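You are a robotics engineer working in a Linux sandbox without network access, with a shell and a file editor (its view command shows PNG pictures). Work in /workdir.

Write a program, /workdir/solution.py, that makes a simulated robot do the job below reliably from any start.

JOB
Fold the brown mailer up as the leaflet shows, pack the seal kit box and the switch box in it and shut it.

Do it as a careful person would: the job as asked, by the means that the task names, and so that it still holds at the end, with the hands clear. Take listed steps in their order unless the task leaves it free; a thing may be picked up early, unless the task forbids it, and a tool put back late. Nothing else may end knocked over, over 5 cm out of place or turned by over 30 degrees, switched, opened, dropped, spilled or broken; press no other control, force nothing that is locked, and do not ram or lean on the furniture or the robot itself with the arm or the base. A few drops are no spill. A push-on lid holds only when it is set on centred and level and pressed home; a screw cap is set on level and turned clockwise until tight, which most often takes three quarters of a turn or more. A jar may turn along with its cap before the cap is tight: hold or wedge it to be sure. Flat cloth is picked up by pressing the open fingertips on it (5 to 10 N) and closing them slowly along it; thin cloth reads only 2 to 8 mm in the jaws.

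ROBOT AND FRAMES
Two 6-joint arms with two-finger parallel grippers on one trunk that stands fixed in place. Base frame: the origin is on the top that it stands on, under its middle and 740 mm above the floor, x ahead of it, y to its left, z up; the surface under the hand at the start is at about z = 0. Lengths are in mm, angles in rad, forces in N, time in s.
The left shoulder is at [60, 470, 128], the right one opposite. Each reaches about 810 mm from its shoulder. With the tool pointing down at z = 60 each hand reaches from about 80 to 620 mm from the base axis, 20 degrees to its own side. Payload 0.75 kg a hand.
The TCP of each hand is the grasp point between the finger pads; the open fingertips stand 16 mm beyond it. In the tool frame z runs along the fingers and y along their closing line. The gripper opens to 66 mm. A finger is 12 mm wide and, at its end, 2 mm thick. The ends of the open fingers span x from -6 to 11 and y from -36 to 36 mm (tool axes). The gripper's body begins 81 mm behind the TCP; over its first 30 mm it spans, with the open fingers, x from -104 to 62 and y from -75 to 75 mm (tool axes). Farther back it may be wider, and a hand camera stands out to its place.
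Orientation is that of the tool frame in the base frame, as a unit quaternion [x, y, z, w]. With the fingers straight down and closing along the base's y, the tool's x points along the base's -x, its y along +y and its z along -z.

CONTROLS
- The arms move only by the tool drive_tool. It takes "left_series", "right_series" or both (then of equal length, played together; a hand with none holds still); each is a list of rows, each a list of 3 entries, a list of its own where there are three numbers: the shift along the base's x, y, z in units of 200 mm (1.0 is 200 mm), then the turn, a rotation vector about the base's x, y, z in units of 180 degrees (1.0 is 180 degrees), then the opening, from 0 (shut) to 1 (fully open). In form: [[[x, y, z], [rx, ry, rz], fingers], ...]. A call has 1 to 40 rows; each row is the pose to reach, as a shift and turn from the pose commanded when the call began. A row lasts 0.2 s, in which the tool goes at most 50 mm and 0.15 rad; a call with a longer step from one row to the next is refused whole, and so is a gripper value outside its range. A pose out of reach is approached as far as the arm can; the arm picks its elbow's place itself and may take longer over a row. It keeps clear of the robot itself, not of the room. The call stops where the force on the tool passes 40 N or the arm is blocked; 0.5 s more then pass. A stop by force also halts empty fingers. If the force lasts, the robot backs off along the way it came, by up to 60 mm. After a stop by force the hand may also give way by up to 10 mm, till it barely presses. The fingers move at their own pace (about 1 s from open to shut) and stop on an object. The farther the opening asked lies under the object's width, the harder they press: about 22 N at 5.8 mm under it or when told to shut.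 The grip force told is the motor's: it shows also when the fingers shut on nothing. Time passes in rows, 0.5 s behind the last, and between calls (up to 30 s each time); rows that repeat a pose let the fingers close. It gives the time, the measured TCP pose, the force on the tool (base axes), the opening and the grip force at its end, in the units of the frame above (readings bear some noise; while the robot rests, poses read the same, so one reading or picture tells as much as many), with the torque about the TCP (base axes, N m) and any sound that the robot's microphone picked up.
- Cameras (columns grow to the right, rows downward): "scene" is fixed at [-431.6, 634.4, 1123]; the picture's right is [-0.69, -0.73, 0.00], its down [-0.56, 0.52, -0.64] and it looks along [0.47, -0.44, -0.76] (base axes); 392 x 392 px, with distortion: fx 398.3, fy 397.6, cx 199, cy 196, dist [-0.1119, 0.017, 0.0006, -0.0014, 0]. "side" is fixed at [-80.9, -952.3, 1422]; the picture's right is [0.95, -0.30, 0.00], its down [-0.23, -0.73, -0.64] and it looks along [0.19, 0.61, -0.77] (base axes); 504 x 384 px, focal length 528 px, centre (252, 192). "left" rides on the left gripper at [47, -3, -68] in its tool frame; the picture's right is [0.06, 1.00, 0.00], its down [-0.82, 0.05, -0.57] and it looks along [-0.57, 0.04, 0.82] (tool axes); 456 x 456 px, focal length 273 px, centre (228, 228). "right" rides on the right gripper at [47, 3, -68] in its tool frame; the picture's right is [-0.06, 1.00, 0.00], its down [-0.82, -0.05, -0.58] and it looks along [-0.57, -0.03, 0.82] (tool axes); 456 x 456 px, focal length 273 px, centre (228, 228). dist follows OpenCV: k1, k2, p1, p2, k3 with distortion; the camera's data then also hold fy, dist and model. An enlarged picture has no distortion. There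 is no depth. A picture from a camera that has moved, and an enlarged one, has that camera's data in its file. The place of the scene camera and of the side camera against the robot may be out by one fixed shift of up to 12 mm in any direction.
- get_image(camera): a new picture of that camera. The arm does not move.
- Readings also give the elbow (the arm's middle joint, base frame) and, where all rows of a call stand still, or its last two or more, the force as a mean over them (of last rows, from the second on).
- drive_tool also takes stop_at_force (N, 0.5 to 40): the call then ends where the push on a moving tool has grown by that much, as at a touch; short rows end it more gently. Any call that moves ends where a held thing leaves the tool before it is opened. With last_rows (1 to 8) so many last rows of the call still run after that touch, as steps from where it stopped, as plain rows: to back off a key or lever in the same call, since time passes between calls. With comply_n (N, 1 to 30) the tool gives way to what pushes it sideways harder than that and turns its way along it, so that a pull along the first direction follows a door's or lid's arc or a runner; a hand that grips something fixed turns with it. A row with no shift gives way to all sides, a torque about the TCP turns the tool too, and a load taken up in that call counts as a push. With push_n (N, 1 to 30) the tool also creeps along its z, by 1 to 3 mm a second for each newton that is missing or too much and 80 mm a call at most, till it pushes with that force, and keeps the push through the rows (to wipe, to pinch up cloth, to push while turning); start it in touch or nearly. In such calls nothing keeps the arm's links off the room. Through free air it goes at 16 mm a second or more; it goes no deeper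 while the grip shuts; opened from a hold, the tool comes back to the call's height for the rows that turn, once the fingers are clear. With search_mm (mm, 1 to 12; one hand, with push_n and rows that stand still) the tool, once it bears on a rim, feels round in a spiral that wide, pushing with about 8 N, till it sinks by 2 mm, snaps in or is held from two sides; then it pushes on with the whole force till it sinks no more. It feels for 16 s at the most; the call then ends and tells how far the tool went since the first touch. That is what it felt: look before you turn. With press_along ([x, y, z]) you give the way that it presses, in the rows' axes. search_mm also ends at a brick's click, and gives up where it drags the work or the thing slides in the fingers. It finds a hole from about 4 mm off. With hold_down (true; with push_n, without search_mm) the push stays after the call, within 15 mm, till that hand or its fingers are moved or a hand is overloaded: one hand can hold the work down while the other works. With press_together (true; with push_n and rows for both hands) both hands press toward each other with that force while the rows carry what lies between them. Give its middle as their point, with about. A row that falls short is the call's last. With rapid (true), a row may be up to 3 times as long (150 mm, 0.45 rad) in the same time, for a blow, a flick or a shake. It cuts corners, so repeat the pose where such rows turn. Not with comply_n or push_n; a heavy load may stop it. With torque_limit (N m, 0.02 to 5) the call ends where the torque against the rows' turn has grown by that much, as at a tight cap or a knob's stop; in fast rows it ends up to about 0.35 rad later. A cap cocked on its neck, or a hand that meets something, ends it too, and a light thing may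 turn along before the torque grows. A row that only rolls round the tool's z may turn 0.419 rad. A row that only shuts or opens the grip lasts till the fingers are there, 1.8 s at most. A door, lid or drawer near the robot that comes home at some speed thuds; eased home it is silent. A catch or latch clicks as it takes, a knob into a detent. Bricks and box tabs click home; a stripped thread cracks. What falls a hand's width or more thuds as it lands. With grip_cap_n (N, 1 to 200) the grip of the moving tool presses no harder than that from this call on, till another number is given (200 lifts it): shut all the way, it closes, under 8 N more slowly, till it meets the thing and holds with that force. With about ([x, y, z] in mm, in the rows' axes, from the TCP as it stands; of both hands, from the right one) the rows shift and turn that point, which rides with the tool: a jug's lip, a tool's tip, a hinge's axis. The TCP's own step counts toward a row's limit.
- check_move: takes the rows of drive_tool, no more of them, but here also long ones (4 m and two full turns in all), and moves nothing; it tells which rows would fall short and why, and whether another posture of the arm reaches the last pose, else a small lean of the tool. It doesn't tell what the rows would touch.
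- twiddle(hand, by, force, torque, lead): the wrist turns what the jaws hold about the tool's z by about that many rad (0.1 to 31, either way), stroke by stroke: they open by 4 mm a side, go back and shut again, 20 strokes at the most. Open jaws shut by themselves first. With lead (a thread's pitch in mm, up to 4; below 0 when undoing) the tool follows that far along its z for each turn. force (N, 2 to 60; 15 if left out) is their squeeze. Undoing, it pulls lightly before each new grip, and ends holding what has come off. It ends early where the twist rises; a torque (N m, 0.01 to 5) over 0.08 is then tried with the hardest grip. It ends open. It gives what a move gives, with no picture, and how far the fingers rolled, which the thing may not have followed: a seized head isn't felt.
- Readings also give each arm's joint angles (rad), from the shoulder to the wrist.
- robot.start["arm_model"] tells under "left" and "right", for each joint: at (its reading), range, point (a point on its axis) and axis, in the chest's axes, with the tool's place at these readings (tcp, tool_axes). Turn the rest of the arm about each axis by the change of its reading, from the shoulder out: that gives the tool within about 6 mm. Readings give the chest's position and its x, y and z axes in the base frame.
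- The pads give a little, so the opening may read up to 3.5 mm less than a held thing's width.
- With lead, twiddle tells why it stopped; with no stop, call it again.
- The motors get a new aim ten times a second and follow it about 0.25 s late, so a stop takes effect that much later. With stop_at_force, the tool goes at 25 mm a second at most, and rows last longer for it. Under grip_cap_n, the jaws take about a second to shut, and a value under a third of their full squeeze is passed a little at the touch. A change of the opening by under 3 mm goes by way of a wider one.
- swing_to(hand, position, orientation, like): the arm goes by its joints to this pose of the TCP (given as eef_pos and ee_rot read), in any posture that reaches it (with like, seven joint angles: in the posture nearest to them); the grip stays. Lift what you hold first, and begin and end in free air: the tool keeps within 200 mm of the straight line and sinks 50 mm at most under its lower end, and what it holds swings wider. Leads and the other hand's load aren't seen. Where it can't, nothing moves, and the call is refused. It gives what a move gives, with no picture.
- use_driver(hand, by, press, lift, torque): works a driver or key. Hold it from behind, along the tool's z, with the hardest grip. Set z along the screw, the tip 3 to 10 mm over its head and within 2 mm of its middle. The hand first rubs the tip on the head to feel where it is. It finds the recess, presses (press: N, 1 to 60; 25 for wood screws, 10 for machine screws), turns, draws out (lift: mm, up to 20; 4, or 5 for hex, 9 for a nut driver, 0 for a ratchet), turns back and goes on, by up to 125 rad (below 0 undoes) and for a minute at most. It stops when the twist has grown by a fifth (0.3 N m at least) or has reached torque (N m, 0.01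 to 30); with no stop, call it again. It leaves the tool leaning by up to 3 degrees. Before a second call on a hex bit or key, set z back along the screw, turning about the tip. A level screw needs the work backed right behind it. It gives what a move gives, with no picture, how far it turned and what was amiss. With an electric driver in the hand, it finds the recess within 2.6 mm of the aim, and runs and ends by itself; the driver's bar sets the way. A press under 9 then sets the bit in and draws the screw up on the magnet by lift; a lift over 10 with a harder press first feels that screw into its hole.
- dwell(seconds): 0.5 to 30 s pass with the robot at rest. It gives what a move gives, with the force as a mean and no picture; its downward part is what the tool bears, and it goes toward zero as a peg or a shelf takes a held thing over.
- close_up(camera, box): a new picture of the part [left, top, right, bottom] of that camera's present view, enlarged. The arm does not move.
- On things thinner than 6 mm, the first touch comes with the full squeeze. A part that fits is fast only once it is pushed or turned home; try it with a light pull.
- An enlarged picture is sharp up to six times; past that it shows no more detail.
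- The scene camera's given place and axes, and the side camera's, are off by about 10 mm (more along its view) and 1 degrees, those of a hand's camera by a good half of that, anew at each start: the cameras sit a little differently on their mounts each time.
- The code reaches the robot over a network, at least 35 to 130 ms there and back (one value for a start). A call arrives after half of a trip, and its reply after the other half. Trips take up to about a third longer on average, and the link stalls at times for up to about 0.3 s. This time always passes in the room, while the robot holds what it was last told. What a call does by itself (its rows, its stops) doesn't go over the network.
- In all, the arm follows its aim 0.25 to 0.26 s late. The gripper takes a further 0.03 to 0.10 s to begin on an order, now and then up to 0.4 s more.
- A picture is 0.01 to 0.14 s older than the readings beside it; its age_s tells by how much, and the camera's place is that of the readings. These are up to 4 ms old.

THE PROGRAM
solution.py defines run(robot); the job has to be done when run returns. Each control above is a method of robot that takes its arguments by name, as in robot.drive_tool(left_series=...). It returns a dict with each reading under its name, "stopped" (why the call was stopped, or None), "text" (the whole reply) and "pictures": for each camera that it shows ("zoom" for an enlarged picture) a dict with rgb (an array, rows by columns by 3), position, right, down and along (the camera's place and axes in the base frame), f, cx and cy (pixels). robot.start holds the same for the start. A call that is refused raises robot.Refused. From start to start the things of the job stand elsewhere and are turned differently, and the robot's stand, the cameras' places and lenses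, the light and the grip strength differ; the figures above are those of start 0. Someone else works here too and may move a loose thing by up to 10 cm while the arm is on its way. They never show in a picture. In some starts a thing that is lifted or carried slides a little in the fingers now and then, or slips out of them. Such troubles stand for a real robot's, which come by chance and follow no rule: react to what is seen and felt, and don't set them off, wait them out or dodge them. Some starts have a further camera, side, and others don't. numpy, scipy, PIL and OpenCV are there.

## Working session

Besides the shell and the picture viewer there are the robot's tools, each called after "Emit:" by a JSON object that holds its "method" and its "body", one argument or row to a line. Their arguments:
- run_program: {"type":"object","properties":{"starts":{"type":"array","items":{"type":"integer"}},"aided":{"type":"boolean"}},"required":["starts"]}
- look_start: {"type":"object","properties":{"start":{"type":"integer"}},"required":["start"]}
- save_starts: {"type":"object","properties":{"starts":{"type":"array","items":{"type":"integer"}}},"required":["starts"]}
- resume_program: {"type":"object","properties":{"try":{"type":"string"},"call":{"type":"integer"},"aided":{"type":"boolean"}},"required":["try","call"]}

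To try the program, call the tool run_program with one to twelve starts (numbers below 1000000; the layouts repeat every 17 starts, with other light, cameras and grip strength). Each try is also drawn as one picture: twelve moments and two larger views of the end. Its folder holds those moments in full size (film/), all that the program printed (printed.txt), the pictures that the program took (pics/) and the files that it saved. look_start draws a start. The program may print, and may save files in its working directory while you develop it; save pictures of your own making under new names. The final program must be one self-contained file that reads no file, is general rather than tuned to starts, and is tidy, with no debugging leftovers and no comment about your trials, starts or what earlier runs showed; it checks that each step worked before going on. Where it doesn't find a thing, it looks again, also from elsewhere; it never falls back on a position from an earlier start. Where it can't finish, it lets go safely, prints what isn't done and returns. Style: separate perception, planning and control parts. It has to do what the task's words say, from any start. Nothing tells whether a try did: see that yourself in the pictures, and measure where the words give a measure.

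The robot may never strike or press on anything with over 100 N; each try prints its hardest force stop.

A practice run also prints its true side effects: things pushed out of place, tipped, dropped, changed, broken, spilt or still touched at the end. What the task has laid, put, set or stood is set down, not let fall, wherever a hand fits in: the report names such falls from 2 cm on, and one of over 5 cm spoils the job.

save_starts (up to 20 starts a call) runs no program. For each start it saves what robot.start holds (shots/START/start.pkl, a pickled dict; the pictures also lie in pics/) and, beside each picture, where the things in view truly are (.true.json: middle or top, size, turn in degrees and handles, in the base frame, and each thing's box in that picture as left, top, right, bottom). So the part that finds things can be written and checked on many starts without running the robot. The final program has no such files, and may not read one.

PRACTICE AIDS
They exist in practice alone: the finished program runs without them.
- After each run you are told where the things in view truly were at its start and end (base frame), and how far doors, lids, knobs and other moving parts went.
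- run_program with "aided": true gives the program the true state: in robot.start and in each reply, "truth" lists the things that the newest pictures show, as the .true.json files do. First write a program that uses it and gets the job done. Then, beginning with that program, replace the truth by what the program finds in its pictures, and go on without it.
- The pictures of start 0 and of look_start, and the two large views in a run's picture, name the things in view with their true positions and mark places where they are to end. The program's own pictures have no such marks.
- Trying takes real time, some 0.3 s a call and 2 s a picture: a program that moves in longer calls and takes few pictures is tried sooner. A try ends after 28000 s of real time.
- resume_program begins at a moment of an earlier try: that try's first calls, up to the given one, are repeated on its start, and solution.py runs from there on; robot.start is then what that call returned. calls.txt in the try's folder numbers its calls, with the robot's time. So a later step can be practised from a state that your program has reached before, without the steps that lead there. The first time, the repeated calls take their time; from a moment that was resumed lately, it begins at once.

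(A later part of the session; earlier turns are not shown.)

```bash
cd /workdir; sed -n 1,330p src/80_job.py
```

```text
# =============================================================== the job

TRIES = 4
CARRY = 95.0
Step = namedtuple('Step', 'name done action creases')


class Job:
    def __init__(self, robot):
        self.rig = Rig(robot)
        self.planner = self.rig.planner
        self.eyes = Eyes(self.rig)
        self.mailer = None
        self.guesses = []
        self.cramped = False

    def expect(self, angles, place=None):
        """What the next look may show, the latest guess first."""
        guess = (self.guesses or [self.mailer])[0].bent(angles)
        self.guesses.insert(0, guess.placed(*place) if place else guess)

    def look(self, doubtful=()):
        """See how the mailer is now; boxes that lie in it have moved with it."""
        before, table = self.mailer, self.planner.table
        self.mailer = self.eyes.mailer(self.guesses + [before], doubtful)
        self.guesses = []
        for box in list(table.boxes.values()):
            if box.floor > 0 and is_packed(box, before):
                x, y, _ = self.mailer.at(*before.local((box.x, box.y, 0)))
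                table.note(box._replace(x=x, y=y, yaw=box.yaw + self.mailer.yaw - before.yaw))

    def attempt(self, step):
        """Do a step and look at the outcome."""
        self.cramped = False
        try:
            step.action()
        except Mishap as mishap:
            print(f'{step.name}: {mishap}')
            self.cramped = isinstance(mishap, Cramped)
            self.withdraw()
        self.look(step.creases)

    def work(self):
        """Always do the first step that is not done, so that one which came undone is done again."""
        tries = Counter()
        while True:
            step = next((step for step in self.steps() if not step.done), None)
            if step is None:
                return
            tries[step.name] += 1
            if tries[step.name] > TRIES:
                raise Unfinished(f'{step.name} keeps failing')
            self.attempt(step)

    def remaining(self):
        if self.mailer is None or len(self.planner.table.boxes) < len(BOX_SIZES):
            return 'the whole job'
        return ', '.join(step.name for step in self.steps() if not step.done)

    def withdraw(self):
        """Let go of whatever the hands touch, and draw them back."""
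        for hand, arm in self.rig.arms.items():
            self.rig.press(hand, 0)
            if self.rig.here(hand).P[2] < 260:
                for move in (lambda: self.let_go(hand, min(FULL_GAP, self.rig.gap(hand) + 16)),
                             lambda: self.lift_off(hand, 60)):
                    try:
                        move()
                    except Mishap as mishap:
                        print(f'drawing back: {mishap}')

    def get_ready(self):
        for attempt in range(TRIES):
            try:
                self.mailer, views = self.eyes.calibrate(attempt)
                for name in BOX_SIZES:
                    self.find_box(name, spot_box(name, views, Table.CELLS, 0.0))
                self.look()
                return
            except Mishap as mishap:
                print(f'getting ready: {mishap}')
        raise Unfinished('the mailer and the boxes were not all found')

    def find_box(self, name, guess):
        """Look closely where a box is thought to be; if it is not there, look over the whole table."""
        for attempt in range(TRIES):
            box = guess and self.eyes.box(guess, self.mailer)
            if box:
                self.planner.table.note(box)
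                return box
            guess = spot_box(name, self.eyes.survey(-0.25 * attempt), Table.CELLS, 0.0)
        raise Mishap(f'the {name} is not to be seen')

    def slide(self, plan, ways, newtons):
        """Press the fingertips on something, and draw it along."""
        rig, hand = self.rig, plan.hand
        rig.grip(hand, ways[0].gap)
        self.approach(plan, shifted(ways[0], 50 * UP))
        rig.follow(hand, [shifted(ways[0], height * UP) for height in (14, 5, 0)])
        rig.press(hand, newtons)
        rig.follow(hand, ways[:1])
        rig.drag(hand, ways[1:], newtons)
        self.lift_off(hand, 60)

    def slide_box(self, box):
        goal = reachable_place(self.planner.table.without(box.name), box)
        heading = np.degrees(np.arctan2(*shoulder_offset(box)[::-1]))

        def path(hand, turn, lean):
            return [sliding_way((at.x, at.y, box_corners(at)[:, 2].max()), heading + turn, lean, 24, self.mailer)
                    for at in (box, goal)]

        plan = self.choose(product(SIGN, (0, 180), range(-45, 46, 15)), path, ('things',))
        self.slide(plan, path(*plan.option), 7)
        self.planner.table.note(goal)

    def slide_mailer(self, place):
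        states = self.mailer.sliding_to(place)

        def path(hand, u, v, turn, every=3):
            return [sliding_way(state.at(u, v * SIGN[hand], CARD), state.yaw + turn, 0, FULL_GAP, state)
                    for state in states[:-1:every] + states[-1:]]

        spots = ((60, 0), (60, 55), (120, 0), (0, 40)) if self.mailer['back'] < 8 else ((-15, 0), (-15, 30))
        plan = self.choose([(hand, *spot, turn) for hand, spot, turn in product(SIGN, spots, range(0, 360, 45))], path)
        self.expect({}, place)
        self.slide(plan, path(*plan.option, 1), 14)

    def turn_blank(self, pivot):
        """One hand pins the blank to the table, and the other draws it round that point."""
        blank = self.mailer
        states = blank.swivelling(pivot, -np.clip(blank.yaw, -76, 76))

        def is_handy(hand, spot, _):
            track = np.array([state.at(*spot, 0) for state in states])
            return self.planner.table.carries(track) and (SIGN[hand] * (track - blank.at(*pivot, 0))[:, 1]).min() > 60

        def path(hand, spot, turn, every=3):
            return [sliding_way(state.at(*spot, CARD), state.yaw + turn, 0, 0, state)
                    for state in states[:-1:every] + states[-1:]]

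        spots = [(u, s * v) for u, v in ((205, 55), (205, 110), (275, 45), (30, 205), (-30, 205), (-95, 120)) for s in (1, -1)]
        options = [option for option in product(SIGN, spots, range(0, 360, 90)) if is_handy(*option)]
        hand = self.choose(options, path).hand
        self.hold_down(OTHER[hand], *pivot, 8)
        plan = self.choose([option for option in options if option[0] == hand], path, (), True)
        self.expect({}, (states[-1].x, states[-1].y, states[-1].yaw))
        self.slide(plan, path(*plan.option, 1), 14)
        self.lift_off(OTHER[hand])

    def carry_mailer(self):
        """Take the mailer back to the work place by its standing front wall."""
        states = self.mailer.sliding_to(WORK_PLACE)

        def path(hand, v, slant, facing, every=3):
            grasp = Grasp('front', (-WALL_U - 46, v), 180 - slant * SIGN[hand], facing)
            ways = [pinch_way(state, grasp) for state in states[:-1:every] + states[-1:]]
            return [backed(ways[0], 70)] + ways

        plan = self.choose(product(SIGN, (-30, 30), (0, 15, 30), (1, -1)), path, ['front'])
        ways = path(*plan.option, 1)[1:]
        self.take_hold(plan, ways[0], 24)
        self.expect({}, WORK_PLACE)
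        self.rig.follow(plan.hand, ways, step=10, turn=4)
        self.let_go(plan.hand)

    def within_reach(self, box):
        """Slide a box to where it can be picked up, if need be; gives the box as it then lies."""
        def path(hand, turn):
            return [box_way(box, turn, height, FULL_GAP, self.mailer) for height in (6, CARRY)]

        for _ in range(2):
            if not is_inside(box, self.mailer) and self.planner.choose(product(SIGN, (0, 180)), path, ('things',)).margin < -3:
                self.slide_box(box)
                box = self.find_box(box.name, self.planner.table.boxes[box.name])
        return box

    def box_in_view(self, hand, guess):
        return fit_box(guess, self.eyes.hand_view(hand), self.mailer)

    def move_box(self, box, stops_of):
        """Pick a box up and set it down; stops_of(turn) gives the places that it passes over, its goal last.

        Gives the box as it is then seen. After a mishap on the way it is put back, not dropped.
        """
        rig, box = self.rig, self.within_reach(box)
        width = BOX_SIZES[box.name][1]

        def path(hand, turn, stops):
            heights = [(box, 6), (box, CARRY)] + [(stop, CARRY) for stop in stops] + [(stops[-1], 6)]
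            return [box_way(at, turn, height, width + 12, self.mailer) for at, height in heights]

        options = [(hand, *course) for hand in SIGN for course in carrying_courses(box, stops_of)]
        plan = self.choose(options, path, ('things',), True)
        hand, turn, stops = plan.option
        rig.open(hand)
        rig.travel(hand, box_way(box, turn, CARRY, FULL_GAP), plan.flipped, self.mailer)
        seen = self.box_in_view(hand, box)
        if seen is None or np.hypot(seen.x - box.x, seen.y - box.y) > 12:
            raise Mishap(f'the {box.name} has moved')
        box = seen._replace(yaw=box.yaw + wrapped(seen.yaw - box.yaw, 180))
        opening = width + (9 if is_inside(box, self.mailer) else 15)
        rig.follow(hand, [box_way(box, turn, height, opening) for height in (70, 40, 14, 5)])
        rig.grip(hand, 0, 18)
        try:
            self.carry_box(hand, turn, box, stops)
        except Mishap:
            if self.holds(hand, box):
                here, above = rig.here(hand), box_way(box, turn, CARRY, 0)
                rig.follow(hand, [shifted(here, (above.P - here.P) * UP), above, box_way(box, turn, 5, 0)])
            raise
        rig.grip(hand, width + 9)
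        self.planner.table.note(stops[-1])
        rig.follow(hand, [shifted(rig.here(hand), 115 * UP)], step=30)
        rig.open(hand)
        return self.box_in_view(hand, stops[-1])

    def holds(self, hand, box):
        return abs(self.rig.gap(hand) - BOX_SIZES[box.name][1]) < 6

    def carry_box(self, hand, turn, box, stops):
        """Carry a gripped box over the stops and lower it at the last, allowing for how it has slid in the fingers."""
        rig, goal = self.rig, stops[-1]
        rig.follow(hand, [box_way(at, turn, CARRY, 0) for at in (box, *stops)], step=25)
        if not self.holds(hand, box):
            raise Mishap(f'the {box.name} is not in the fingers')
        held = self.box_in_view(hand, goal._replace(floor=goal.floor + CARRY - 5)) or goal
        along = rig.here(hand).R[:, 0]
        slid = np.clip((held.x - goal.x, held.y - goal.y, 0) @ along, -8, 18) * along
        rig.follow(hand, [shifted(box_way(goal, turn, height, 0), -slid) for height in (CARRY, 70, 25, 10, 5)])

    def pack(self, name):
        """Lay a box in the mailer, lengthwise from front to back, beside the other one."""
        table, mailer = self.planner.table, self.mailer
        box = self.find_box(name, table.boxes[name])
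        across = {other.name: mailer.local((other.x, other.y, 0))[1]
                  for other in table.boxes.values() if other is box or is_packed(other, mailer)}
        own = np.sign(across.pop(name))
        side = -np.sign(*across.values()) if across else own
        places = [(-8, 230 * own), (4, 30 * side)][int(is_inside(box, mailer)):]
        seen = self.move_box(box, lambda turn: [Box(name, *mailer.at(u, v, 0)[:2], mailer.yaw - turn, CARD) for u, v in places])
        if seen is None:
            raise Mishap(f'the {name} is not where it was set down')
        table.note(seen)

    def clear_away(self, name, zone):
        """Move a box out of the room that the mailer needs."""
        table = self.planner.table
        box = self.find_box(name, table.boxes[name])
        if clearance(box, zone) <= 45:
            goal = parking_place(table.without(name), box, zone)
            self.move_box(box, lambda turn: [goal._replace(yaw=180 - turn)])
            self.find_box(name, goal)

    @staticmethod
    def fit(plan):
        if plan is None or plan.margin < -15:
            raise Cramped('no hand has room for this')
        return plan

    def choose(self, options, path_of, touched=(), beside_other=False):
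        return self.fit(self.planner.choose(options, path_of, touched, beside_other))

    def approach(self, plan, w):
        """Go to where a hand starts its work, and make sure that the mailer has not been moved meanwhile."""
        self.rig.travel(plan.hand, w, plan.flipped, self.mailer)
        if self.eyes.has_moved(self.mailer):
            raise Mishap('the mailer has moved')

    def take_hold(self, plan, w, opening, thickness=CARD):
        """Bring the open fingers over a panel along their own length, and pinch it."""
        rig, hand = self.rig, plan.hand
        w = w._replace(gap=opening)
        self.approach(plan, backed(w, 70))
        rig.follow(hand, [backed(w, 60), backed(w, 45), backed(w, 30), w], step=15)
        rig.grip(hand, 0)
        if not thickness / 3 < rig.gap(hand) < thickness + 3:
            raise Mishap('the card is not between the fingers')

    def let_go(self, hand, opening=20.0):
        self.rig.grip(hand, opening)
        self.rig.follow(hand, [backed(self.rig.here(hand), 70)])

    def lift_ear(self, ear):
        """Bend a flat ear up between the fingertips of one hand, so that a finger fits under it."""
        rig, s = self.rig, PANELS[ear].outward[1]

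        def path(hand, facing):
            return [span_way(self.mailer, ear, facing, *key) for key in ((0, 4, 90), (-3, 0, 3), (22, 0, 4), (43, 0, 4))]

        plan = self.choose(product(SIGN, (1, -1)), path, (ear,))
        hand, facing = plan.option
        self.approach(plan, span_way(self.mailer, ear, facing, -6, 6, 70))
        rig.follow(hand, [span_way(self.mailer, ear, facing, -6, 6, 30)])
        outer = rig.feel(hand, span_way(self.mailer, ear, facing, -6, 6, SPAN * sin(6)), fingertip(SPAN, -s * facing))
        inner = rig.feel(hand, span_way(self.mailer, ear, facing, 2, 2, CARD), fingertip(SPAN, s * facing))
        level = np.degrees((outer - inner - CARD + 0.6) / SPAN)

        def at(tilt, outward, height, gap=SPAN):
            return span_way(self.mailer, ear, facing, level + tilt, outward, inner + height, gap)

        for tilt, nudge, hover in ((28, -3, 3.8), (45, -7, 6.0)):
            rig.follow(hand, [at(-0.7, nudge + 11, z) for z in (14, 8, hover)])
            rig.follow(hand, [at(-0.7, nudge, hover)], step=2)
            rig.press(hand, 20)
            rig.follow(hand, [at(0, nudge, 3)])
            rig.follow(hand, [at(0, nudge, 3, SPAN - 7)], grip_cap_n=5)
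            rig.follow(hand, [at(a, nudge, 3 + 1.5 * sin(a), SPAN - 7 - 0.2 * a) for (a,) in tween([[0], [tilt]], 3)[1:]])
            rig.press(hand, 0)
            rig.follow(hand, [at(tilt, nudge, 8, FULL_GAP)])
            rig.follow(hand, [at(tilt, nudge + 2, 30, FULL_GAP)])
        rig.follow(hand, [at(0, 2, 80, FULL_GAP)])
        self.expect({ear: 22})

    def raise_wall(self, end):
        """Raise the front or back wall by one of its ears, and bend it on till it stands by itself."""
        rig = self.rig
        side = self.fit(plan_raising(self.planner, self.mailer, end)).hand
        ear = f'{side} {end} ear'
        for _ in range(2):
            if self.mailer[ear] < 13 and self.mailer[end] < 12:
                self.lift_ear(ear)
                self.look([ear])
        plan = self.fit(plan_raising(self.planner, self.mailer, end, [side], (32, 36, 40, 45, 50)))
        lifting, bending, standing = raising_ways(self.mailer, end, *plan.option)
        self.take_hold(plan, lifting[0], FULL_GAP)
        self.expect({end: 25, ear: 20})
        rig.follow(side, lifting)
        self.expect({end: 85, ear: 0}, WORK_PLACE)
```

```bash
cd /workdir; sed -n 330,660p src/80_job.py
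```

```text
        self.expect({end: 85, ear: 0}, WORK_PLACE)
        if np.linalg.norm(bending[0].P - lifting[-1].P) > 15:
            rig.follow(side, [shifted(lifting[-1], 15 * UP), shifted(bending[0], 15 * UP)], step=12, turn=4)
        rig.follow(side, bending)
        rig.wait(25)
        rig.follow(side, standing)
        self.let_go(side)

    def fold_ear(self, side, end):
        ear = f'{side} {end} ear'
        creases, start = (end, ear), (self.mailer[end], self.mailer[ear])
        keys = [start] + ([(78, 35), (80, 130)] if end == 'back' else [(88, 70), (88, 143)])

        def path(hand, grasp):
            ways = fold_ways(self.mailer, grasp, creases, keys, 10)
            return [backed(ways[0], 70)] + ways

        slants = (28, 40, 44, 48, 52) if end == 'back' else (60, 68, 75)
        grasps = [ear_grasp(side, end, height, out, slant, facing) for (height, out), slant, facing
                  in product(((44, 38), (34, 43), (50, 30)), slants, (1, -1))]
        plan = self.choose(product([side], grasps), path, (ear, f'{side} wing'))
        grasp = plan.option[1]
        ways = fold_ways(self.mailer, grasp, creases, keys)
        self.hold_down(OTHER[side], 0, -200 * SIGN[side])
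        self.take_hold(plan, ways[0], 30)
        self.expect({ear: 78})
        self.rig.follow(side, ways)
        self.rig.wait(18)
        self.rig.follow(side, fold_ways(self.mailer, grasp, creases, [keys[-1], (min(start[0], 89), 82)]))
        self.let_go(side)
        self.lift_off(OTHER[side])

    def hold_down(self, hand, u, v, newtons=18):
        """Closed fingertips press the mailer onto the table."""
        def path(hand, turn):
            R = aim(UP, (cos(turn), sin(turn), 0))
            return [way(self.mailer.at(u, v, w), R, 0, self.mailer) for w in (130, 15, 6, 2)]

        plan = self.choose([(hand, 90 * SIGN[hand] + self.mailer.yaw if abs(v) > 100 else -90 * SIGN[hand])], path)
        ways = path(*plan.option)
        self.rig.grip(hand, 0)
        self.approach(plan, ways[0])
        self.rig.follow(hand, ways)
        self.rig.press(hand, newtons)
        self.rig.follow(hand, ways[-1:])

    def lift_off(self, hand, height=130.0, back=0.0):
        self.rig.press(hand, 0)
        self.rig.follow(hand, [shifted(backed(self.rig.here(hand), back), height * UP)], step=30)

    def hold_front(self, hand):
        """Pinch the front wall from above, on the hand's own side; gives the waypoint."""
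        s = SIGN[hand]

        def path(hand, slant, facing):
            w = pinch_way(self.mailer, Grasp('front', (-WALL_U - 46, 35 * s), 180 - s * slant, facing))
            return [backed(w, 70), w]

        plan = self.choose(product([hand], (15, 25, 35), (1, -1)), path, ['front'])
        w = path(*plan.option)[1]
        self.take_hold(plan, w, 24)
        return w

    def lift_flap(self, side):
        """One hand tips the mailer back, so that the other gets under a flat side flap and bends it up."""
        rig, holder, outward = self.rig, OTHER[side], self.mailer.axes[:, 1] * SIGN[side]
        ways, edge = [roll_way(self.mailer, side, -1, 0, -34, *key) for key in tween(FLAP_UP, 5)], flap_edge(self.mailer, side, -34)
        plan = self.choose([(side,)], lambda hand: ways, [f'{side} inner'])
        under = way((*edge[:2], 4.5), ways[0].R, 0)
        rig.grip(side, 0)
        rig.travel(side, shifted(under, 30 * outward + 50 * UP), plan.flipped, self.mailer)
        rig.follow(side, [shifted(under, 22 * outward + 8 * UP), shifted(under, 14 * outward)])
        hold = self.hold_front(holder)
        rig.follow(holder, [turned_about(hold, self.mailer.at(WALL_U, 0, 0), self.mailer.axes[:, 1], 10)], step=5)
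        rig.follow(side, [shifted(under, -5 * outward), shifted(under, 14 * UP - 6 * outward)], step=6)
        rig.follow(holder, [hold], step=5)
        rig.press(holder, 12)
        rig.follow(holder, [hold])
        self.expect({f'{side} outer': 26})
        rig.follow(side, ways[2:], step=10)
        rig.wait(5)
        rig.follow(side, [shifted(ways[-1], 70 * outward)])
        rig.press(holder, 0)
        self.let_go(holder)

    def brace(self, hand):
        """Bear down on both ears of one side and draw them together: that sets both end walls upright."""
        rig, ears = self.rig, [f'{hand} {end} ear' for end in END]
        narrowed = np.clip(FULL_GAP - (177 - self.mailer['back'] - self.mailer['front']), 35, 52)

        def path(hand, slope):
            lowering = [brace_way(self.mailer, hand, slope, FULL_GAP, lift) for lift in (60, 8, 0)]
            return lowering + [brace_way(braced(self.mailer, hand), hand, slope, narrowed)]

        plan = self.choose(product([hand], (4, 7, 10)), path, ears)
        *lowering, first, last = path(*plan.option)
        rig.open(hand)
        self.approach(plan, lowering[0])
        rig.follow(hand, lowering + [first], step=12)
        rig.press(hand, 19)
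        rig.follow(hand, [first])
        for share in (0.25, 0.5, 0.75, 1):
            rig.follow(hand, [shifted(first, share * (last.P - first.P))._replace(gap=first.gap + share * (last.gap - first.gap))],
                       grip_cap_n=200, loose=True)

    def hold_side(self, hand):
        """Pinch the finished side wall from above and bear down on it."""
        def path(hand, facing, lean):
            w = clamp_way(self.mailer, hand, facing, lean, -26, 90, 26, 10)
            return [backed(w, 70), w]

        plan = self.choose(product([hand], (1, -1), (-12, -8, 8, 12)), path, [f'{hand} {part}' for part in SIDE_PARTS])
        w = path(*plan.option)[1]
        self.take_hold(plan, w, 30, 10)
        self.rig.press(hand, 14)
        self.rig.follow(hand, [w._replace(gap=0)])

    def roll_wall(self, side):
        """Raise a side wall over the ears, roll its inner half down, and press the tabs into their slots."""
        rig, holder = self.rig, OTHER[side]
        is_second = is_rolled(self.mailer, holder)
        mailer = self.mailer if is_second else braced(self.mailer, holder)
        outward = mailer.axes[:, 1] * SIGN[side]
        half_rolled = sum(mailer[f'{side} {part}'] for part in ('outer', 'top', 'inner')) > 105

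        def along(way_of, grip, keys, step=5):
            return [way_of(mailer, side, *grip, *key) for key in tween(keys, step)]

        def path(hand, *grip):
            rising = (propping_way, grip, PROPPING) if half_rolled else (roll_way, grip, ROLL_UP + ROLL_OVER[1:])
            rocked = clamp_way(side_wall_state(mailer, side, 90, 180), side, *grip, 93, 45, 9)
            return along(*rising, 70) + along(roll_down_way, grip, ROLL_DOWN, 70) + [rocked]

        plan = self.choose(product([side], [1], range(-16, -5, 2), (-30, -26)), path, [f'{side} {part}' for part in SIDE_PARTS])
        grip = plan.option[1:]
        propping, closing = along(propping_way, grip, PROPPING), along(roll_down_way, grip, ROLL_DOWN)
        beside = shifted(propping[0], 25 * outward + 5 * UP)
        if half_rolled:
            rig.open(side)
            self.approach(plan, shifted(beside, 25 * outward + 45 * UP))
            ways = [beside] + propping
        else:
            edge = flap_edge(mailer, side, grip[2])
            ways = along(roll_way, grip, ROLL_UP)
            ways = [w for w in ways[:-1] if flap_edge(w.mailer, side, 0)[2] > edge[2] - 8] + along(roll_way, grip, ROLL_OVER)
            self.reach_under(plan, way((*edge[:2], max(edge[2] - 14, 5)), ways[0].R, 0), outward)
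        (self.hold_side if is_second else self.brace)(holder)
        self.expect({f'{side} outer': 48, f'{side} top': 50, f'{side} inner': 45})
        rig.heard = ''
        rig.follow(side, ways, step=10, loose=True)
        rig.follow(side, closing, loose=True)
        if self.seat_tabs(side, partial(clamp_way, mailer, side, *grip)):
            self.expect({'back': 89, 'front': 89, **{f'{side} {part}': 90 for part in SIDE_PARTS}})
            self.level_top(side, outward)
        else:
            print(f'the tabs of the {side} wall did not click')
            rig.follow(side, closing[::-1] + propping[::-1] + [beside, shifted(beside, 25 * outward + 45 * UP)], loose=True)
        rig.press(holder, 0)
        if is_second:
            self.let_go(holder, 30)
        else:
            self.lift_off(holder, 60)

    def reach_under(self, plan, under, outward):
        """Closed fingers come in from the side, under the edge of a flap."""
        self.rig.grip(plan.hand, 0)
        self.approach(plan, shifted(under, 30 * outward + 50 * UP))
        self.rig.follow(plan.hand, [shifted(under, out * outward + up * UP) for out, up in ((18, 3), (6, 0), (-7, 0))], step=8)

    def seat_tabs(self, side, clamp):
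        """Rock the squeezing fingers so that the tabs ride over the floor; whether they click into their slots."""
        rig = self.rig
        rig.grip(side, 0)
        for elevation in (85, 82, 88, 93) * TRIES:
            if rig.heard.count('click') < 2 and rig.gap(side) > 2 * CARD and (elevation < 90 or rig.gap(side) < 9.8):
                rig.follow(side, [clamp(elevation, 45, rig.gap(side))._replace(gap=0)], hold=1, loose=True)
        rig.follow(side, [clamp(88, 45, rig.gap(side))._replace(gap=24)], hold=1, loose=True)
        return 'click' in rig.heard

    def level_top(self, side, outward):
        """From astride a rolled wall, press its top down with closed fingers."""
        rig = self.rig
        w = rig.here(side)
        top = way((*(w.P - 2.0 * outward)[:2], WALL_TOP + CARD / 2), w.R, 0)
        rig.follow(side, [shifted(top, 12 * UP)._replace(gap=24)], loose=True)
        rig.grip(side, 0)
        rig.follow(side, [shifted(top, 3 * UP)])
        rig.press(side, 16)
        rig.follow(side, [top], hold=1)
        self.lift_off(side, 40)

    def steady(self, hand):
        """From the side, closed fingers bear on the top of a side wall, out of the way of wings and lid."""
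        s = SIGN[hand]

        def path(hand, slope, facing):
            R = self.mailer.axes @ aim((0, s * cos(slope), sin(slope)), facing * UP)
            return [way(self.mailer.at(-32, 92 * s, WALL_TOP + 6 + lift), R, 0, self.mailer) for lift in (60, 14, 5, 0)]

        plan = self.choose(product([hand], (32, 38), (1, -1)), path, [f'{hand} {part}' for part in SIDE_PARTS])
        ways = path(*plan.option)
        self.rig.grip(hand, 0)
        self.approach(plan, ways[0])
        self.rig.follow(hand, ways)
        self.rig.press(hand, 14)
        self.rig.follow(hand, ways[-1:])

    def bend(self, side, grasps, creases, keys, rest):
        """Pinch a flap of the lid, lead it through the key angles, let the crease set, and bring it to rest."""
        keys = [[self.mailer[crease] for crease in creases]] + keys

        def path(hand, grasp):
            ways = fold_ways(self.mailer, grasp, creases, keys, 14)
            return [backed(ways[0], 60)] + ways

        self.steady(OTHER[side])
        plan = self.choose(product([side], grasps), path, [grasps[0].panel], True)
        grasp = plan.option[1]
        ways = fold_ways(self.mailer, grasp, creases, keys)
        self.take_hold(plan, ways[0], 30)
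        self.expect(dict(zip(creases, rest)))
        self.rig.follow(side, ways)
        self.rig.wait(18)
        self.rig.follow(side, fold_ways(self.mailer, grasp, creases, [keys[-1], rest]))
        self.let_go(side)
        self.lift_off(OTHER[side], 45, 50)

    def fold_wing(self, side):
        grasps = [wing_grasp(side, 80, 44, slant, facing) for slant, facing in product((45, 52, 60), (1, -1))]
        lid = self.mailer['lid']
        self.bend(side, grasps, ('lid', f'{side} wing', 'tuck'), [(max(lid, 12), 90, 0), (max(lid, 22), 155, -12)], (lid + 3, 96, 0))

    def fold_tuck(self):
        side, lid = 'left' if self.mailer.y > 0 else 'right', self.mailer['lid']
        grasps = [tuck_grasp(side, slant, facing) for slant, facing in product((25, 35, 45, 60), (1, -1))]
        self.bend(side, grasps, ('lid', 'tuck'), [(min(lid + 8, 30), 100)], (min(lid, 35), 60))

    def shut_lid(self):
        """Bring the lid down by its tuck, squeeze the tuck in behind the front wall, and press the lid home."""
        rig, mailer = self.rig, self.mailer
        now = mailer['lid'] + mailer['back'] - 90
        keys = [key for key in tween(TUCKING, 4) if key[0] >= min(now, 50) - 4]

        def path(hand, *grip, every=3):
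            ways = [tucking_way(mailer, hand, *grip, *key) for key in keys[::every]]
            return [backed(ways[0], 50)._replace(mailer=mailer)] + ways + [shutting_way(mailer, hand, *grip, *key) for key in SHUTTING]

        plan = self.choose(product(SIGN, (1, -1), (14, 20, 26)), path, ('tuck', 'lid'))
        hand = plan.hand
        self.steady(OTHER[hand])
        above, *ways = path(*plan.option, every=1)[:-len(SHUTTING)]
        rig.grip(hand, above.gap)
        rig.travel(hand, above, plan.flipped, mailer)
        self.expect({'lid': 45, 'tuck': 65})
        for stretch in range(0, len(ways), 4):
            rig.follow(hand, ways[stretch:stretch + 4], step=8, loose=True)
        rig.follow(hand, [shutting_way(mailer, *plan.option, *SHUTTING[0], gap) for (gap,) in tween([[ways[-1].gap], [FULL_GAP]], 5)], loose=True)
        self.expect({'back': 90, 'lid': 88, 'tuck': 90, 'left wing': 92, 'right wing': 92})
        ways = [shutting_way(mailer, *plan.option, *key) for key in tween(SHUTTING, 3)]
        rig.follow(hand, ways, step=6)
        rig.press(hand, 10)
        rig.follow(hand, ways[-1:])
        rig.wait(30)
        self.lift_off(OTHER[hand], 45, 50)
        self.lift_off(hand, 80)

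    def placing_steps(self):
        """The steps that bring the flat blank, and the boxes round it, to where the folding can begin."""
        blank, boxes = self.mailer, self.planner.table.boxes
        table = self.planner.table.without(*boxes)
        if abs(wrapped(blank.yaw)) > 42:
            pivot = turning_pivot(table, blank)
            course = blank.swivelling(pivot, -blank.yaw)
            moving = Step('turning the blank round', False, partial(self.turn_blank, pivot), [])
        else:
            place = starting_place(Planner(self.rig.arms, table), blank)
            course = blank.sliding_to(place)
            moving = Step('sliding the blank into reach', is_at(blank, place, 1, 1), partial(self.slide_mailer, place), [])
        zone = folding_zone(course)
        for name in sorted(boxes, key=lambda name: abs(np.linalg.norm(shoulder_offset(boxes[name])) - 380)):
            yield Step(f'clearing the {name} away', clearance(boxes[name], zone) > 45, partial(self.clear_away, name, zone), [])
        yield moving

    def steps(self):
        """The steps in their order, each with whether it is done as things now stand."""
        mailer, boxes = self.mailer, self.planner.table.boxes
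        if mailer['back'] < 8:
            yield from self.placing_steps()
        shut = mailer['lid'] + mailer['back'] > 174
        in_place = is_at(mailer, WORK_PLACE, *((10, 3) if self.cramped else (36, 12))) or mailer['lid'] > 30
        for end in END:
            yield Step(f'raising the {end} wall', mailer[end] > 64, partial(self.raise_wall, end),
                       [end] + [f'{side} {end} ear' for side in SIGN])
            move = self.carry_mailer if mailer['front'] > 64 else partial(self.slide_mailer, WORK_PLACE)
            yield Step('bringing the mailer back', in_place, move, [])
        for end, side in product(END, SIGN):
            ear = f'{side} {end} ear'
            yield Step(f'folding the {ear} in', mailer[ear] > 62 or is_rolled(mailer, side),
                       partial(self.fold_ear, side, end), [ear])
        for side in SIGN:
            yield Step(f'lifting the {side} flap', flap_edge(mailer, side, 0)[2] > 30 or mailer[f'{side} outer'] > 40,
                       partial(self.lift_flap, side), [f'{side} outer'])
        for side in SIGN:
            yield Step(f'rolling the {side} wall', is_rolled(mailer, side), partial(self.roll_wall, side),
                       ['front', f'{side} outer', f'{side} inner'])
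        for name in BOX_SIZES:
            yield Step(f'packing the {name}', is_packed(boxes[name], mailer), partial(self.pack, name), [])
        for side in SIGN:
            wing = f'{side} wing'
            yield Step(f'folding the {wing} in', shut or mailer[wing] > 82, partial(self.fold_wing, side), ['lid', wing])
        yield Step('folding the tuck in', mailer['tuck'] > 45, self.fold_tuck, ['lid', 'tuck'])
        yield Step('shutting the lid', shut, self.shut_lid, ['lid', 'tuck'])


def run(robot):
    job = Job(robot)
    try:
        job.get_ready()
        job.work()
    except (Mishap, Unfinished) as trouble:
        job.withdraw()
        print(f'Given up: {trouble}. Not done: {job.remaining()}.')
```

```bash
cd /workdir; cat src/10_geometry.py src/20_mailer.py | sed -n 1,240p
```

```text
"""Fold a roll-end mailer, pack two boxes in it and shut it.

Parts, in order: geometry and models, planning, control, perception, the job.
Lengths are in mm. Angles are in degrees, except for joint angles (rad).
"""
import re
from collections import Counter, namedtuple
from copy import copy
from functools import partial
from itertools import product

import cv2
import numpy as np
from scipy.ndimage import distance_transform_edt, map_coordinates
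from scipy.optimize import least_squares
from scipy.spatial import ConvexHull, cKDTree
from scipy.spatial.transform import Rotation

# =============================================================== geometry

UP = np.array([0.0, 0.0, 1.0])
SIGN = {'left': 1.0, 'right': -1.0}
OTHER = {'left': 'right', 'right': 'left'}
END = {'back': 1.0, 'front': -1.0}


class Mishap(Exception):
    """A step did not go as planned; it may be tried again after a new look."""


class Cramped(Mishap):
    """A hand has no room, or no reach, for what it is to do."""


class Refusal(Mishap):
    """The robot would not make a move."""


class Unfinished(Exception):
    """A step could not be done, even after several tries."""


def unit(v):
    v = np.asarray(v, float)
    return v / np.linalg.norm(v)


def sin(a):
    return np.sin(np.radians(a))


def cos(a):
    return np.cos(np.radians(a))


def wrapped(a, period=360.0):
    return (a + period / 2) % period - period / 2


def rotvec(R):
    return cv2.Rodrigues(R)[0].ravel()


def rotation(v):
    return cv2.Rodrigues(np.asarray(v, float))[0]


def rot_y(a):
    c, s = np.cos(a), np.sin(a)
    return np.array([[c, 0, s], [0, 1, 0], [-s, 0, c]])


def rot_z(a):
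    c, s = np.cos(a), np.sin(a)
    return np.array([[c, -s, 0], [s, c, 0], [0, 0, 1]])


def yawed(degrees):
    return rot_z(np.radians(degrees))


def aim(body, x):
    """Tool axes with the gripper's body lying toward `body` and its x axis near `x`."""
    z = -unit(body)
    x = unit(np.asarray(x, float) - z * (z @ x))
    return np.column_stack([x, np.cross(z, x), z])


def tween(keys, step):
    """The key tuples with others put between them, no two more than `step` apart."""
    keys = np.array(keys, float)
    out = [keys[0]]
    for a, b in zip(keys, keys[1:]):
        n = max(1, int(np.ceil(np.abs(b - a).max() / step)))
        out += [a + (b - a) * k / n for k in range(1, n + 1)]
    return out


def cuboid(x, y, z):
    return np.array(list(product(x, y, z)), float)


def surface_points(corners, spacing):
    """Points that cover the convex hull of the corners."""
    corners = np.array(corners, float)
    points = []
    for a, b, c in corners[ConvexHull(corners).simplices]:
        n = int(max(np.linalg.norm(e) for e in (b - a, c - a, c - b)) / spacing) + 1
        points += [a + (b - a) * i / n + (c - a) * j / n for i in range(n + 1) for j in range(n + 1 - i)]
    points = np.array(points)
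    _, keep = np.unique(np.round(points / (0.7 * spacing)), axis=0, return_index=True)
    return np.vstack([points[keep], corners])


# =============================================================== the mailer
# Its frame: u runs from the front wall toward the lid, v to the left, w up.

CARD = 3.0
WALL_U, EAR_V, LID_U, TUCK_U, WING_V = 61.5, 95.0, 129.5, 249.0, 87.0
OUTER_V, TOP_V, INNER_V, EAR_EDGE_V = 98.3, 166.3, 173.2, 152.0
Panel = namedtuple('Panel', 'parent outward crease outline')


def rectangle(u0, u1, v0, v1):
    return [(u0, v0), (u1, v0), (u1, v1), (u0, v1)]


def mirrored(outline, su, sv):
    return [(su * u, sv * v) for u, v in outline]


def symmetric(half):
    return half + mirrored(half[::-1], 1, -1)


def cut_panels():
    """The panels of the blank as they lie when it is flat; parents come first."""
    wing = [(132.5, 87), (133, 91), (138, 103), (146, 114.5), (157, 126), (170, 137), (184, 145.4),
            (222, 145.4), (242.5, 87)]
    ear = [(65, 95), (65, 149), (67, 152), (112, 152), (126, 128), (127, 95)]
    inner = [(57, INNER_V), (57, 239), (44, 239), (43, 242), (23, 242), (22, 239)]
    panels = {
        'base': Panel(None, None, 0, rectangle(-WALL_U, WALL_U, -OUTER_V, OUTER_V)),
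        'back': Panel('base', (1, 0), WALL_U, rectangle(WALL_U, LID_U, -EAR_V, EAR_V)),
        'lid': Panel('back', (1, 0), LID_U, rectangle(LID_U, TUCK_U, -WING_V, WING_V)),
        'tuck': Panel('lid', (1, 0), TUCK_U,
                      symmetric([(310, 64), (308, 72), (301, 79.5), (292, 82.3), (TUCK_U, 82.3)])),
        'front': Panel('base', (-1, 0), WALL_U, symmetric([(-WALL_U, 95), (-129, 95), (-129, 10), (-122, 7)])),
    }
    for side, s in SIGN.items():
        panels[f'{side} wing'] = Panel('lid', (0, s), WING_V, mirrored(wing, 1, s))
        for end, e in END.items():
            panels[f'{side} {end} ear'] = Panel(end, (0, s), EAR_V, mirrored(ear, e, s))
        panels[f'{side} outer'] = Panel('base', (0, s), OUTER_V, rectangle(-WALL_U, WALL_U, s * OUTER_V, s * TOP_V))
        panels[f'{side} top'] = Panel(f'{side} outer', (0, s), TOP_V, rectangle(-57.5, 57.5, s * TOP_V, s * INNER_V))
        panels[f'{side} inner'] = Panel(f'{side} top', (0, s), INNER_V,
                                        mirrored(inner, 1, s) + mirrored(inner[::-1], -1, s))
    return panels


PANELS = cut_panels()
CREASES = [name for name in PANELS if name != 'base']


class Mailer:
    """One state of the mailer: where its base lies and how far each crease is folded."""

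    def __init__(self, x, y, yaw, angles=None):
        self.x, self.y, self.yaw = float(x), float(y), float(yaw)
        self.angles = {name: float((angles or {}).get(name, 0.0)) for name in CREASES}
        self.axes = yawed(yaw)
        self._frames = {'base': (self.axes, np.array([self.x, self.y, 0.0]))}

    def __getitem__(self, crease):
        return self.angles[crease]

    def bent(self, angles):
        return Mailer(self.x, self.y, self.yaw, {**self.angles, **angles})

    def placed(self, x, y, yaw):
        return Mailer(x, y, yaw, self.angles)

    def frame(self, name):
        """Rotation and shift that take a panel from the flat blank to where it is."""
        if name not in self._frames:
            panel = PANELS[name]
            du, dv = panel.outward
            fold = rotation(np.array([dv, -du, 0.0]) * np.radians(self.angles[name]))
            hinge = np.array([du * panel.crease, dv * panel.crease, CARD / 2])
            R, t = self.frame(panel.parent)
            self._frames[name] = (R @ fold, t + R @ (hinge - fold @ hinge))
        return self._frames[name]

    def point(self, name, u, v, w=CARD / 2):
        R, t = self.frame(name)
        return t + R @ (u, v, w)

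    def at(self, u, v, w):
        return self.point('base', u, v, w)

    def local(self, points):
        """Places in the mailer's own frame."""
        return (np.asarray(points) - self.at(0, 0, 0)) @ self.axes

    def sliding_to(self, place, step=20.0):
        """The mailer at even steps on its way to a place (x, y, yaw)."""
        move = np.array([place[0] - self.x, place[1] - self.y, wrapped(place[2] - self.yaw)])
        return [self.placed(*((self.x, self.y, self.yaw) + part / (1, 1, 4))) for part in tween([(0, 0, 0), move * (1, 1, 4)], step)]

    def swivelling(self, pivot, turn, step=8.0):
        """The mailer at even steps as it turns by an angle about its point (u, v)."""
        centre = self.at(*pivot, 0)
        return [self.placed(*(centre - yawed(self.yaw + part) @ (*pivot, 0))[:2], wrapped(self.yaw + part))
                for (part,) in tween([[0], [turn]], step)]


SIDE_PARTS = ('inner', 'top', 'outer', 'back ear', 'front ear')


def is_rolled(mailer, side):
    """A side wall stays upright by itself only when its tabs hold it."""
    return mailer[f'{side} outer'] > 80


def locked(mailer):
    """The creases that rolled side walls hold at right angles."""
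    return [f'{side} {part}' for side in SIGN if is_rolled(mailer, side) for part in SIDE_PARTS]


def squared(mailer):
    return mailer.bent(dict.fromkeys(locked(mailer), 90))
```

```bash
cd /workdir; cat src/40_planner.py src/50_motion.py
```

```text
# =============================================================== planning

def finger_corners(gap, side):
    return np.array([(2.5 + a * min(6 + 0.305 * d, 27), side * (gap / 2 + y), 16 - d)
                     for d in (0, 70, 90) for a in (-1, 1) for y in (0.087 * d, 2 + 0.4 * d)])


HAND_PARTS = [cuboid((-28, 28), (-75, 75), (-81, -111)), cuboid((35, 66), (-20, 20), (-60, -100)),
              cuboid((-110, -20), (-25, 25), (-81, -150)), cuboid((-35, 35), (-35, 35), (-111, -215))]
HAND_POINTS = np.vstack([surface_points(part, 14) for part in HAND_PARTS])
FINGER_POINTS = surface_points(finger_corners(0, 1), 9)
MAST_RADIUS, MAST_FOOT, LINK_RADIUS, SHOULDER_RADIUS = 25.0, 50.0, 38.0, 105.0
Plan = namedtuple('Plan', 'hand flipped margin option')


def outline_distances(outline, origin=400):
    picture = np.ones((2 * origin, 2 * origin), np.uint8)
    cv2.fillPoly(picture, [np.round(np.array(outline)[:, ::-1] + origin).astype(np.int32)], 0)
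    return distance_transform_edt(picture).astype(np.float32)


PANEL_DISTANCES = {name: outline_distances(panel.outline) for name, panel in PANELS.items()}


def panel_distance(mailer, name, points):
    R, t = mailer.frame(name)
    local = (points - t) @ R
    index = np.clip(np.round(local[:, :2]).astype(int) + 400, 0, 799)
    beside = PANEL_DISTANCES[name][index[:, 0], index[:, 1]]
    return np.hypot(beside, np.maximum(np.abs(local[:, 2] - CARD / 2) - CARD, 0))


def hand_points(P, R, gap):
    """Points on the gripper's body, and points on its fingers."""
    finger = FINGER_POINTS + (0, gap / 2, 0)
    return P + HAND_POINTS @ R.T, P + np.vstack([finger, finger * (1, -1, 1)]) @ R.T


def link_points(hand, q):
    start, elbow, wrist = linkage(hand, q)[2][[0, 2, 3]]
    return np.vstack([np.linspace(start, elbow, 8)[3:], np.linspace(elbow, wrist, 10)])


class Planner:
    """Rates hand paths by their room from joint limits, the robot, the mailer and other things."""

    def __init__(self, arms, table=None):
        self.arms = arms
        self.table = table

    def other_arm(self, hand):
        arm = self.arms[OTHER[hand]]
        return (cKDTree(np.vstack(hand_points(*arm.pose(arm.q), arm.gap))[::2]),
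                cKDTree(link_points(arm.hand, arm.q)))

    def room(self, hand, q, gap, mailer, touched=(), other=None):
        """Distances (mm) from the arm to all that it must keep off; the fingers may touch some panels."""
        body, fingers = hand_points(*self.arms[hand].pose(q), gap)
        whole, links = np.vstack([body, fingers]), link_points(hand, q)
        from_mast = np.hypot(whole[:, 0], whole[:, 1]) - np.where(whole[:, 2] < 100, MAST_FOOT, MAST_RADIUS)
        from_shoulder = np.hypot(whole[:, 0] - 60, np.abs(whole[:, 1]) - 470) + np.maximum(whole[:, 2] - 220, 0)
        room = {'table': body[:, 2].min() if 'base' in touched else whole[:, 2].min(),
                'mast': min(from_mast.min(), np.hypot(links[:, 0], links[:, 1]).min() - MAST_RADIUS - LINK_RADIUS) - 8,
                'shoulder': min(from_shoulder.min() - SHOULDER_RADIUS, (2.7 - q[2]) * 100)}
        if self.table is not None:
            room['things'] = min(self.table.room(body if 'things' in touched else whole),
                                 self.table.room(links) - LINK_RADIUS)
        if other is not None:
            sparse = whole[::3]
            room['other arm'] = min(other[0].query(sparse, distance_upper_bound=150)[0].min(),
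                                    other[0].query(links, distance_upper_bound=150)[0].min() - LINK_RADIUS,
                                    other[1].query(sparse, distance_upper_bound=150)[0].min() - LINK_RADIUS, 100) - 10
        for name in CREASES if mailer is not None else ():
            R, t = mailer.frame(name)
            if R[2, 2] > 0.998 and abs(mailer.point(name, *PANELS[name].outline[0])[2]) < 6:
                continue
            distance = panel_distance(mailer, name, body if name in touched else whole)
            room[name] = distance.min() - 0.5 * np.count_nonzero(distance == 0)
        return room

    def margins(self, hand, ways, flipped, touched=(), other=None):
        """The least room of each kind along a path, with the joints' room reckoned in mm too."""
        least, before, halved = {}, None, ways[:1]
        for a, b in zip(ways, ways[1:]):
            halved += [between(a, b, 0.5), b] if np.trace(b.R @ a.R.T) < 1 else [b]
        for w in halved:
            q = self.arms[hand].joints(w.P, w.R, flipped)
            if q is None or (before is not None and np.abs(q - before).max() > 2.5):
                return {'reach': -100.0}
            before = q
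            room = self.room(hand, q, w.gap, w.mailer, ('base', *touched), other)
            spare = min((q - JOINT_LOW).min(), (JOINT_HIGH - q).min()) - 0.03
            room['joints'] = min(100 * spare, 400 * spare, 100 * (q[2] - 0.53))
            room['wrist'] = (abs(q[4]) - 0.18) * 80
            for kind, value in room.items():
                least[kind] = min(least.get(kind, np.inf), value)
        return least

    @staticmethod
    def soft_least(margins):
        values = np.minimum(list(margins.values()), 40.0)
        return -5.0 * np.log(np.exp(-values / 5.0).sum())

    def choose(self, options, path_of, touched=(), beside_other=False):
        """The best of the options. Each begins with a hand; path_of(*option) gives its waypoints."""
        best = None
        for option in options:
            hand, ways = option[0], path_of(*option)
            other = self.other_arm(hand) if beside_other else None
            for flipped in (False, True):
                margin = self.soft_least(self.margins(hand, ways, flipped, touched, other))
                if best is None or margin > best.margin:
                    best = Plan(hand, flipped, margin, option)
        return best

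    def raised(self, hand, q, height, radius=None, bearing=None):
        """q with the wrist moved up to a height, and drawn in or round if asked."""
        offset = linkage(hand, q)[2][3] - shoulder(hand)
        up = max(offset[2], height - shoulder(hand)[2])
        out = min(np.hypot(*offset[:2]), 470.0, np.sqrt(max(575 ** 2 - up ** 2, 0))) if radius is None else radius
        angle = np.arctan2(offset[1], offset[0]) if bearing is None else -SIGN[hand] * bearing
        wrist = shoulder(hand) + (out * np.cos(angle), out * np.sin(angle), up)
        first = reach_wrist(hand, wrist)
        return q if first is None else np.r_[first, q[3:]]

    def backed_off(self, hand, q):
        """q with the hand drawn back along its own length, if the arm can do that."""
        P, R = linkage(hand, q)[:2]
        back = solve_joints(hand, P - 70 * R[:, 2], R, q[4] < 0)
        fits = back is not None and np.abs(back - q).max() < 0.6 and (back > JOINT_LOW).all() and (back < JOINT_HIGH).all()
        return back if fits else q

    def routes(self, hand, start, goal):
        """Ways from one posture to another, the plainest first, each a list of postures with the goal last."""
        for first, last in ((start, goal), (self.backed_off(hand, start), self.backed_off(hand, goal))):
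            detours = [[]]
            for height in (340, 440, 520):
                a, b = self.raised(hand, first, height), self.raised(hand, last, height)
                detours += [[a], [b], [a, b]]
            for bearing in (0.4, -0.1):
                c, d = (self.raised(hand, q, 480, 330, bearing) for q in (first, last))
                detours += [[c, d], [self.raised(hand, first, 480), c, d, self.raised(hand, last, 480)]]
            for detour in detours:
                route = [start, first, *detour, last, goal]
                yield [b for a, b in zip(route, route[1:]) if np.abs(b - a).max() > 1e-3]

    def route(self, hand, goal, gap, mailer, touched=()):
        """Postures to swing through that keep the arm clear; only near its ends may the way be tight."""
        start, other = self.arms[hand].q, self.other_arm(hand)

        def clearance(q):
            return min(self.room(hand, q, gap, mailer, touched, other).values())

        ends = [(q, clearance(q) - 3) for q in (start, goal)]
        best = (-np.inf, None)
        for route in self.routes(hand, start, goal):
            spare = np.inf
            for q in tween([start, *route], 0.08)[1:-1]:
                wanted = min(25.0, *(room + 40 * np.abs(q - end).max() for end, room in ends))
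                spare = min(spare, clearance(q) - wanted)
                if spare <= best[0]:
                    break
            if spare >= 0:
                return route
            if spare > best[0]:
                best = (spare, route)
        if best[0] < -20:
            raise Cramped(f'no clear way for the {hand} arm')
        return best[1]


# =============================================================== control

def is_direct(hand, start, goal):
    """Whether the tool keeps near its straight line as the joints turn evenly."""
    path = np.array([linkage(hand, q)[0] for q in np.linspace(start, goal, 9)])
    bulge = np.linalg.norm(path - np.linspace(path[0], path[-1], 9), axis=1).max()
    return bulge < 150 and path[:, 2].min() > min(path[0, 2], path[-1, 2]) - 35


class Rig:
    """Moves the arms along waypoints given in the true base frame."""

    def __init__(self, robot):
        self.robot = robot
        self.reading = robot.start
        self.arms = {hand: Arm(hand) for hand in SIGN}
        self.planner = Planner(self.arms)
        self.heard = ''
        self.adrift = set(SIGN)
        for hand, arm in self.arms.items():
            arm.rest_at(self.joints(hand))

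    def joints(self, hand):
        return np.array(self.reading[f'{hand}_joint angles'])[[0, 1, 3, 4, 5, 6]]

    def gap(self, hand):
        return self.reading[f'{hand}_finger_gap']

    def here(self, hand):
        arm = self.arms[hand]
        return Way(*arm.pose(arm.q), arm.gap, None)

    def call(self, control, hands=(), loose=False, **arguments):
        """One call to the robot. With `loose`, card that slips from the fingers is no mishap."""
        try:
            self.reading = getattr(self.robot, control)(**arguments)
        except self.robot.Refused as refusal:
            self.give_up(hands, Refusal(f'{control} was refused: {refusal}'))
        self.heard += self.reading['text']
        stopped = self.reading['stopped']
        if stopped:
            self.adrift = set(SIGN)
        if stopped and not (loose and 'left the tool' in stopped):
            self.give_up(hands, Mishap(stopped))
        if 'out of reach' in self.reading['text']:
            self.give_up(hands, Cramped('a pose was out of reach'))

    def give_up(self, hands, mishap):
        for hand in hands:
            self.arms[hand].rest_at(self.joints(hand))
            self.adrift.add(hand)
        raise mishap

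    def order(self, hand, joints, loose=False):
        """Command a posture outright. This also gives an arm a known command again after a stop."""
        P, R = linkage(hand, joints)[:2]
        self.arms[hand].commanded = joints
        self.adrift.discard(hand)
        self.call('swing_to', [hand], loose, hand=hand, position=P.tolist(),
                  orientation=Rotation.from_matrix(R).as_quat().tolist(), like=[*joints[:2], 0.0, *joints[2:]])

    def wait(self, seconds):
        for _ in range(-(-seconds // 30)):
            self.call('dwell', seconds=min(seconds, 30))

    def swing(self, hand, goal):
        """Joint-space move, in pieces that the robot accepts."""
        arm = self.arms[hand]
        for _ in range(10):
            for share in (1.0, 0.65, 0.5, 0.35, 0.2, 0.1):
                q = arm.q + share * (goal - arm.q)
                if is_direct(hand, arm.q, q) and (share in (1.0, 0.1) or abs(q[4]) > 0.3):
                    try:
                        self.order(hand, arm.order_for(q))
                    except Refusal:
                        continue
                    if share == 1.0:
                        return
                    break
        raise Mishap(f'the {hand} arm cannot swing to its goal')

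    def travel(self, hand, w, flipped, mailer, touched=()):
        """Through free air to a waypoint; the grip stays as it is."""
        goal = self.arms[hand].joints(w.P, w.R, flipped)
        if goal is None:
            raise Cramped('a pose is out of reach')
        self.travel_to(hand, goal, mailer, touched)

    def travel_to(self, hand, goal, mailer, touched=()):
        if np.abs(goal - self.arms[hand].q).max() > 0.01:
            for q in self.planner.route(hand, goal, self.arms[hand].gap, mailer, touched):
                self.swing(hand, q)

    def follow(self, hand, ways, step=20.0, turn=7.0, hold=0, **options):
        """Along straight lines through the waypoints, by at most `step` mm and `turn` degrees a row."""
        arm = self.arms[hand]
        flipped = arm.q[4] + arm.errors[4] < 0
        last, q, targets = self.here(hand), arm.q, []
        for w in ways:
            goal = arm.joints(w.P, w.R, flipped)
            if goal is None:
                raise Cramped('a pose is out of reach')
            spin = np.degrees(np.linalg.norm(rotvec(w.R @ last.R.T)))
            n = int(max(np.linalg.norm(w.P - last.P) / step, spin / turn, np.abs(goal - q).max() / 0.2) - 1e-3) + 1
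            targets += [(arm.joints(*between(last, w, k / n)[:2], flipped), w.gap) for k in range(1, n + 1)]
            last, q = w, goal
        if any(q is None for q, _ in targets):
            raise Cramped('a path leaves the reach of the arm')
        rows, q0 = [], arm.commanded
        for q, gap in targets + targets[-1:] * hold:
            q = arm.order_for(q)
            (P0, R0), (P, R) = linkage(hand, q0)[:2], linkage(hand, q)[:2]
            n = int(max(np.linalg.norm(P - P0) / 46, np.linalg.norm(rotvec(R @ R0.T)) / 0.14)) + 1
            rows += [(q0 + (q - q0) * k / n, gap) for k in range(1, n + 1)]
            q0 = q
        self.play(hand, rows, **options)

    def play(self, hand, rows, **options):
        """Send postures and openings to an arm; after a harmless stop, go on from the row that it ended in."""
        arm = self.arms[hand]
        while rows:
            for stopped in (OTHER[hand], hand) * 3:
                if stopped in self.adrift:
                    self.order(stopped, self.arms[stopped].commanded, loose=True)
            (P0, R0), series = linkage(hand, arm.commanded)[:2], []
            for q, arm.gap in rows[:20]:
                P, R = linkage(hand, q)[:2]
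                series.append([((P - P0) / 200).tolist(), (rotvec(R @ R0.T) / np.pi).tolist(), arm.gap / FULL_GAP])
            self.call('drive_tool', [hand], **{f'{hand}_series': series}, **options)
            row = re.search(r'row (\d+)', self.reading['stopped'] or '')
            played = int(row.group(1)) if row else len(series)
            arm.commanded, rows = rows[played - 1][0], rows[played - (played > 1 and bool(row)):]

    def grip(self, hand, gap, force=200):
        self.follow(hand, [self.here(hand)._replace(gap=gap)], hold=3, grip_cap_n=force, loose=True)

    def open(self, hand):
        if self.arms[hand].gap < FULL_GAP:
            self.grip(hand, FULL_GAP)

    def rise(self, hand, bearing):
        """Up out of everything's way, and round to a bearing from the shoulder (rad, inward)."""
        q = self.planner.raised(hand, self.arms[hand].q, 560)
        high = self.planner.raised(hand, q, 560, 260, bearing)
        for goal in (q, np.r_[high[:3], 0.0, np.pi - 0.1 - high[1] - high[2], 0.0]):
            if np.abs(goal - self.arms[hand].q).max() > 0.05:
                self.swing(hand, goal)

    def press(self, hand, newtons):
        """From the next move on, the fingertips bear down with this force on what they touch."""
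        self.arms[hand].push = -newtons * UP

    def drag(self, hand, ways, newtons):
        """Follow waypoints while the robot keeps the fingertips pressed down by feel."""
        self.follow(hand, ways, step=5, turn=2, push_n=newtons, press_along=(-UP).tolist())
        self.adrift.add(hand)

    def feel(self, hand, w, point):
        """Touch down at a waypoint; how much higher than planned a point of the tool came to rest."""
        self.follow(hand, [shifted(w, 6 * UP), shifted(w, 2 * UP)])
        self.press(hand, 10)
        self.follow(hand, [shifted(w, -UP)], hold=1)
        P, R = self.arms[hand].pose(self.joints(hand))
        self.press(hand, 0)
        self.follow(hand, [shifted(w, 7 * UP)])
        return (P + R @ point - w.P - w.R @ point)[2]
```

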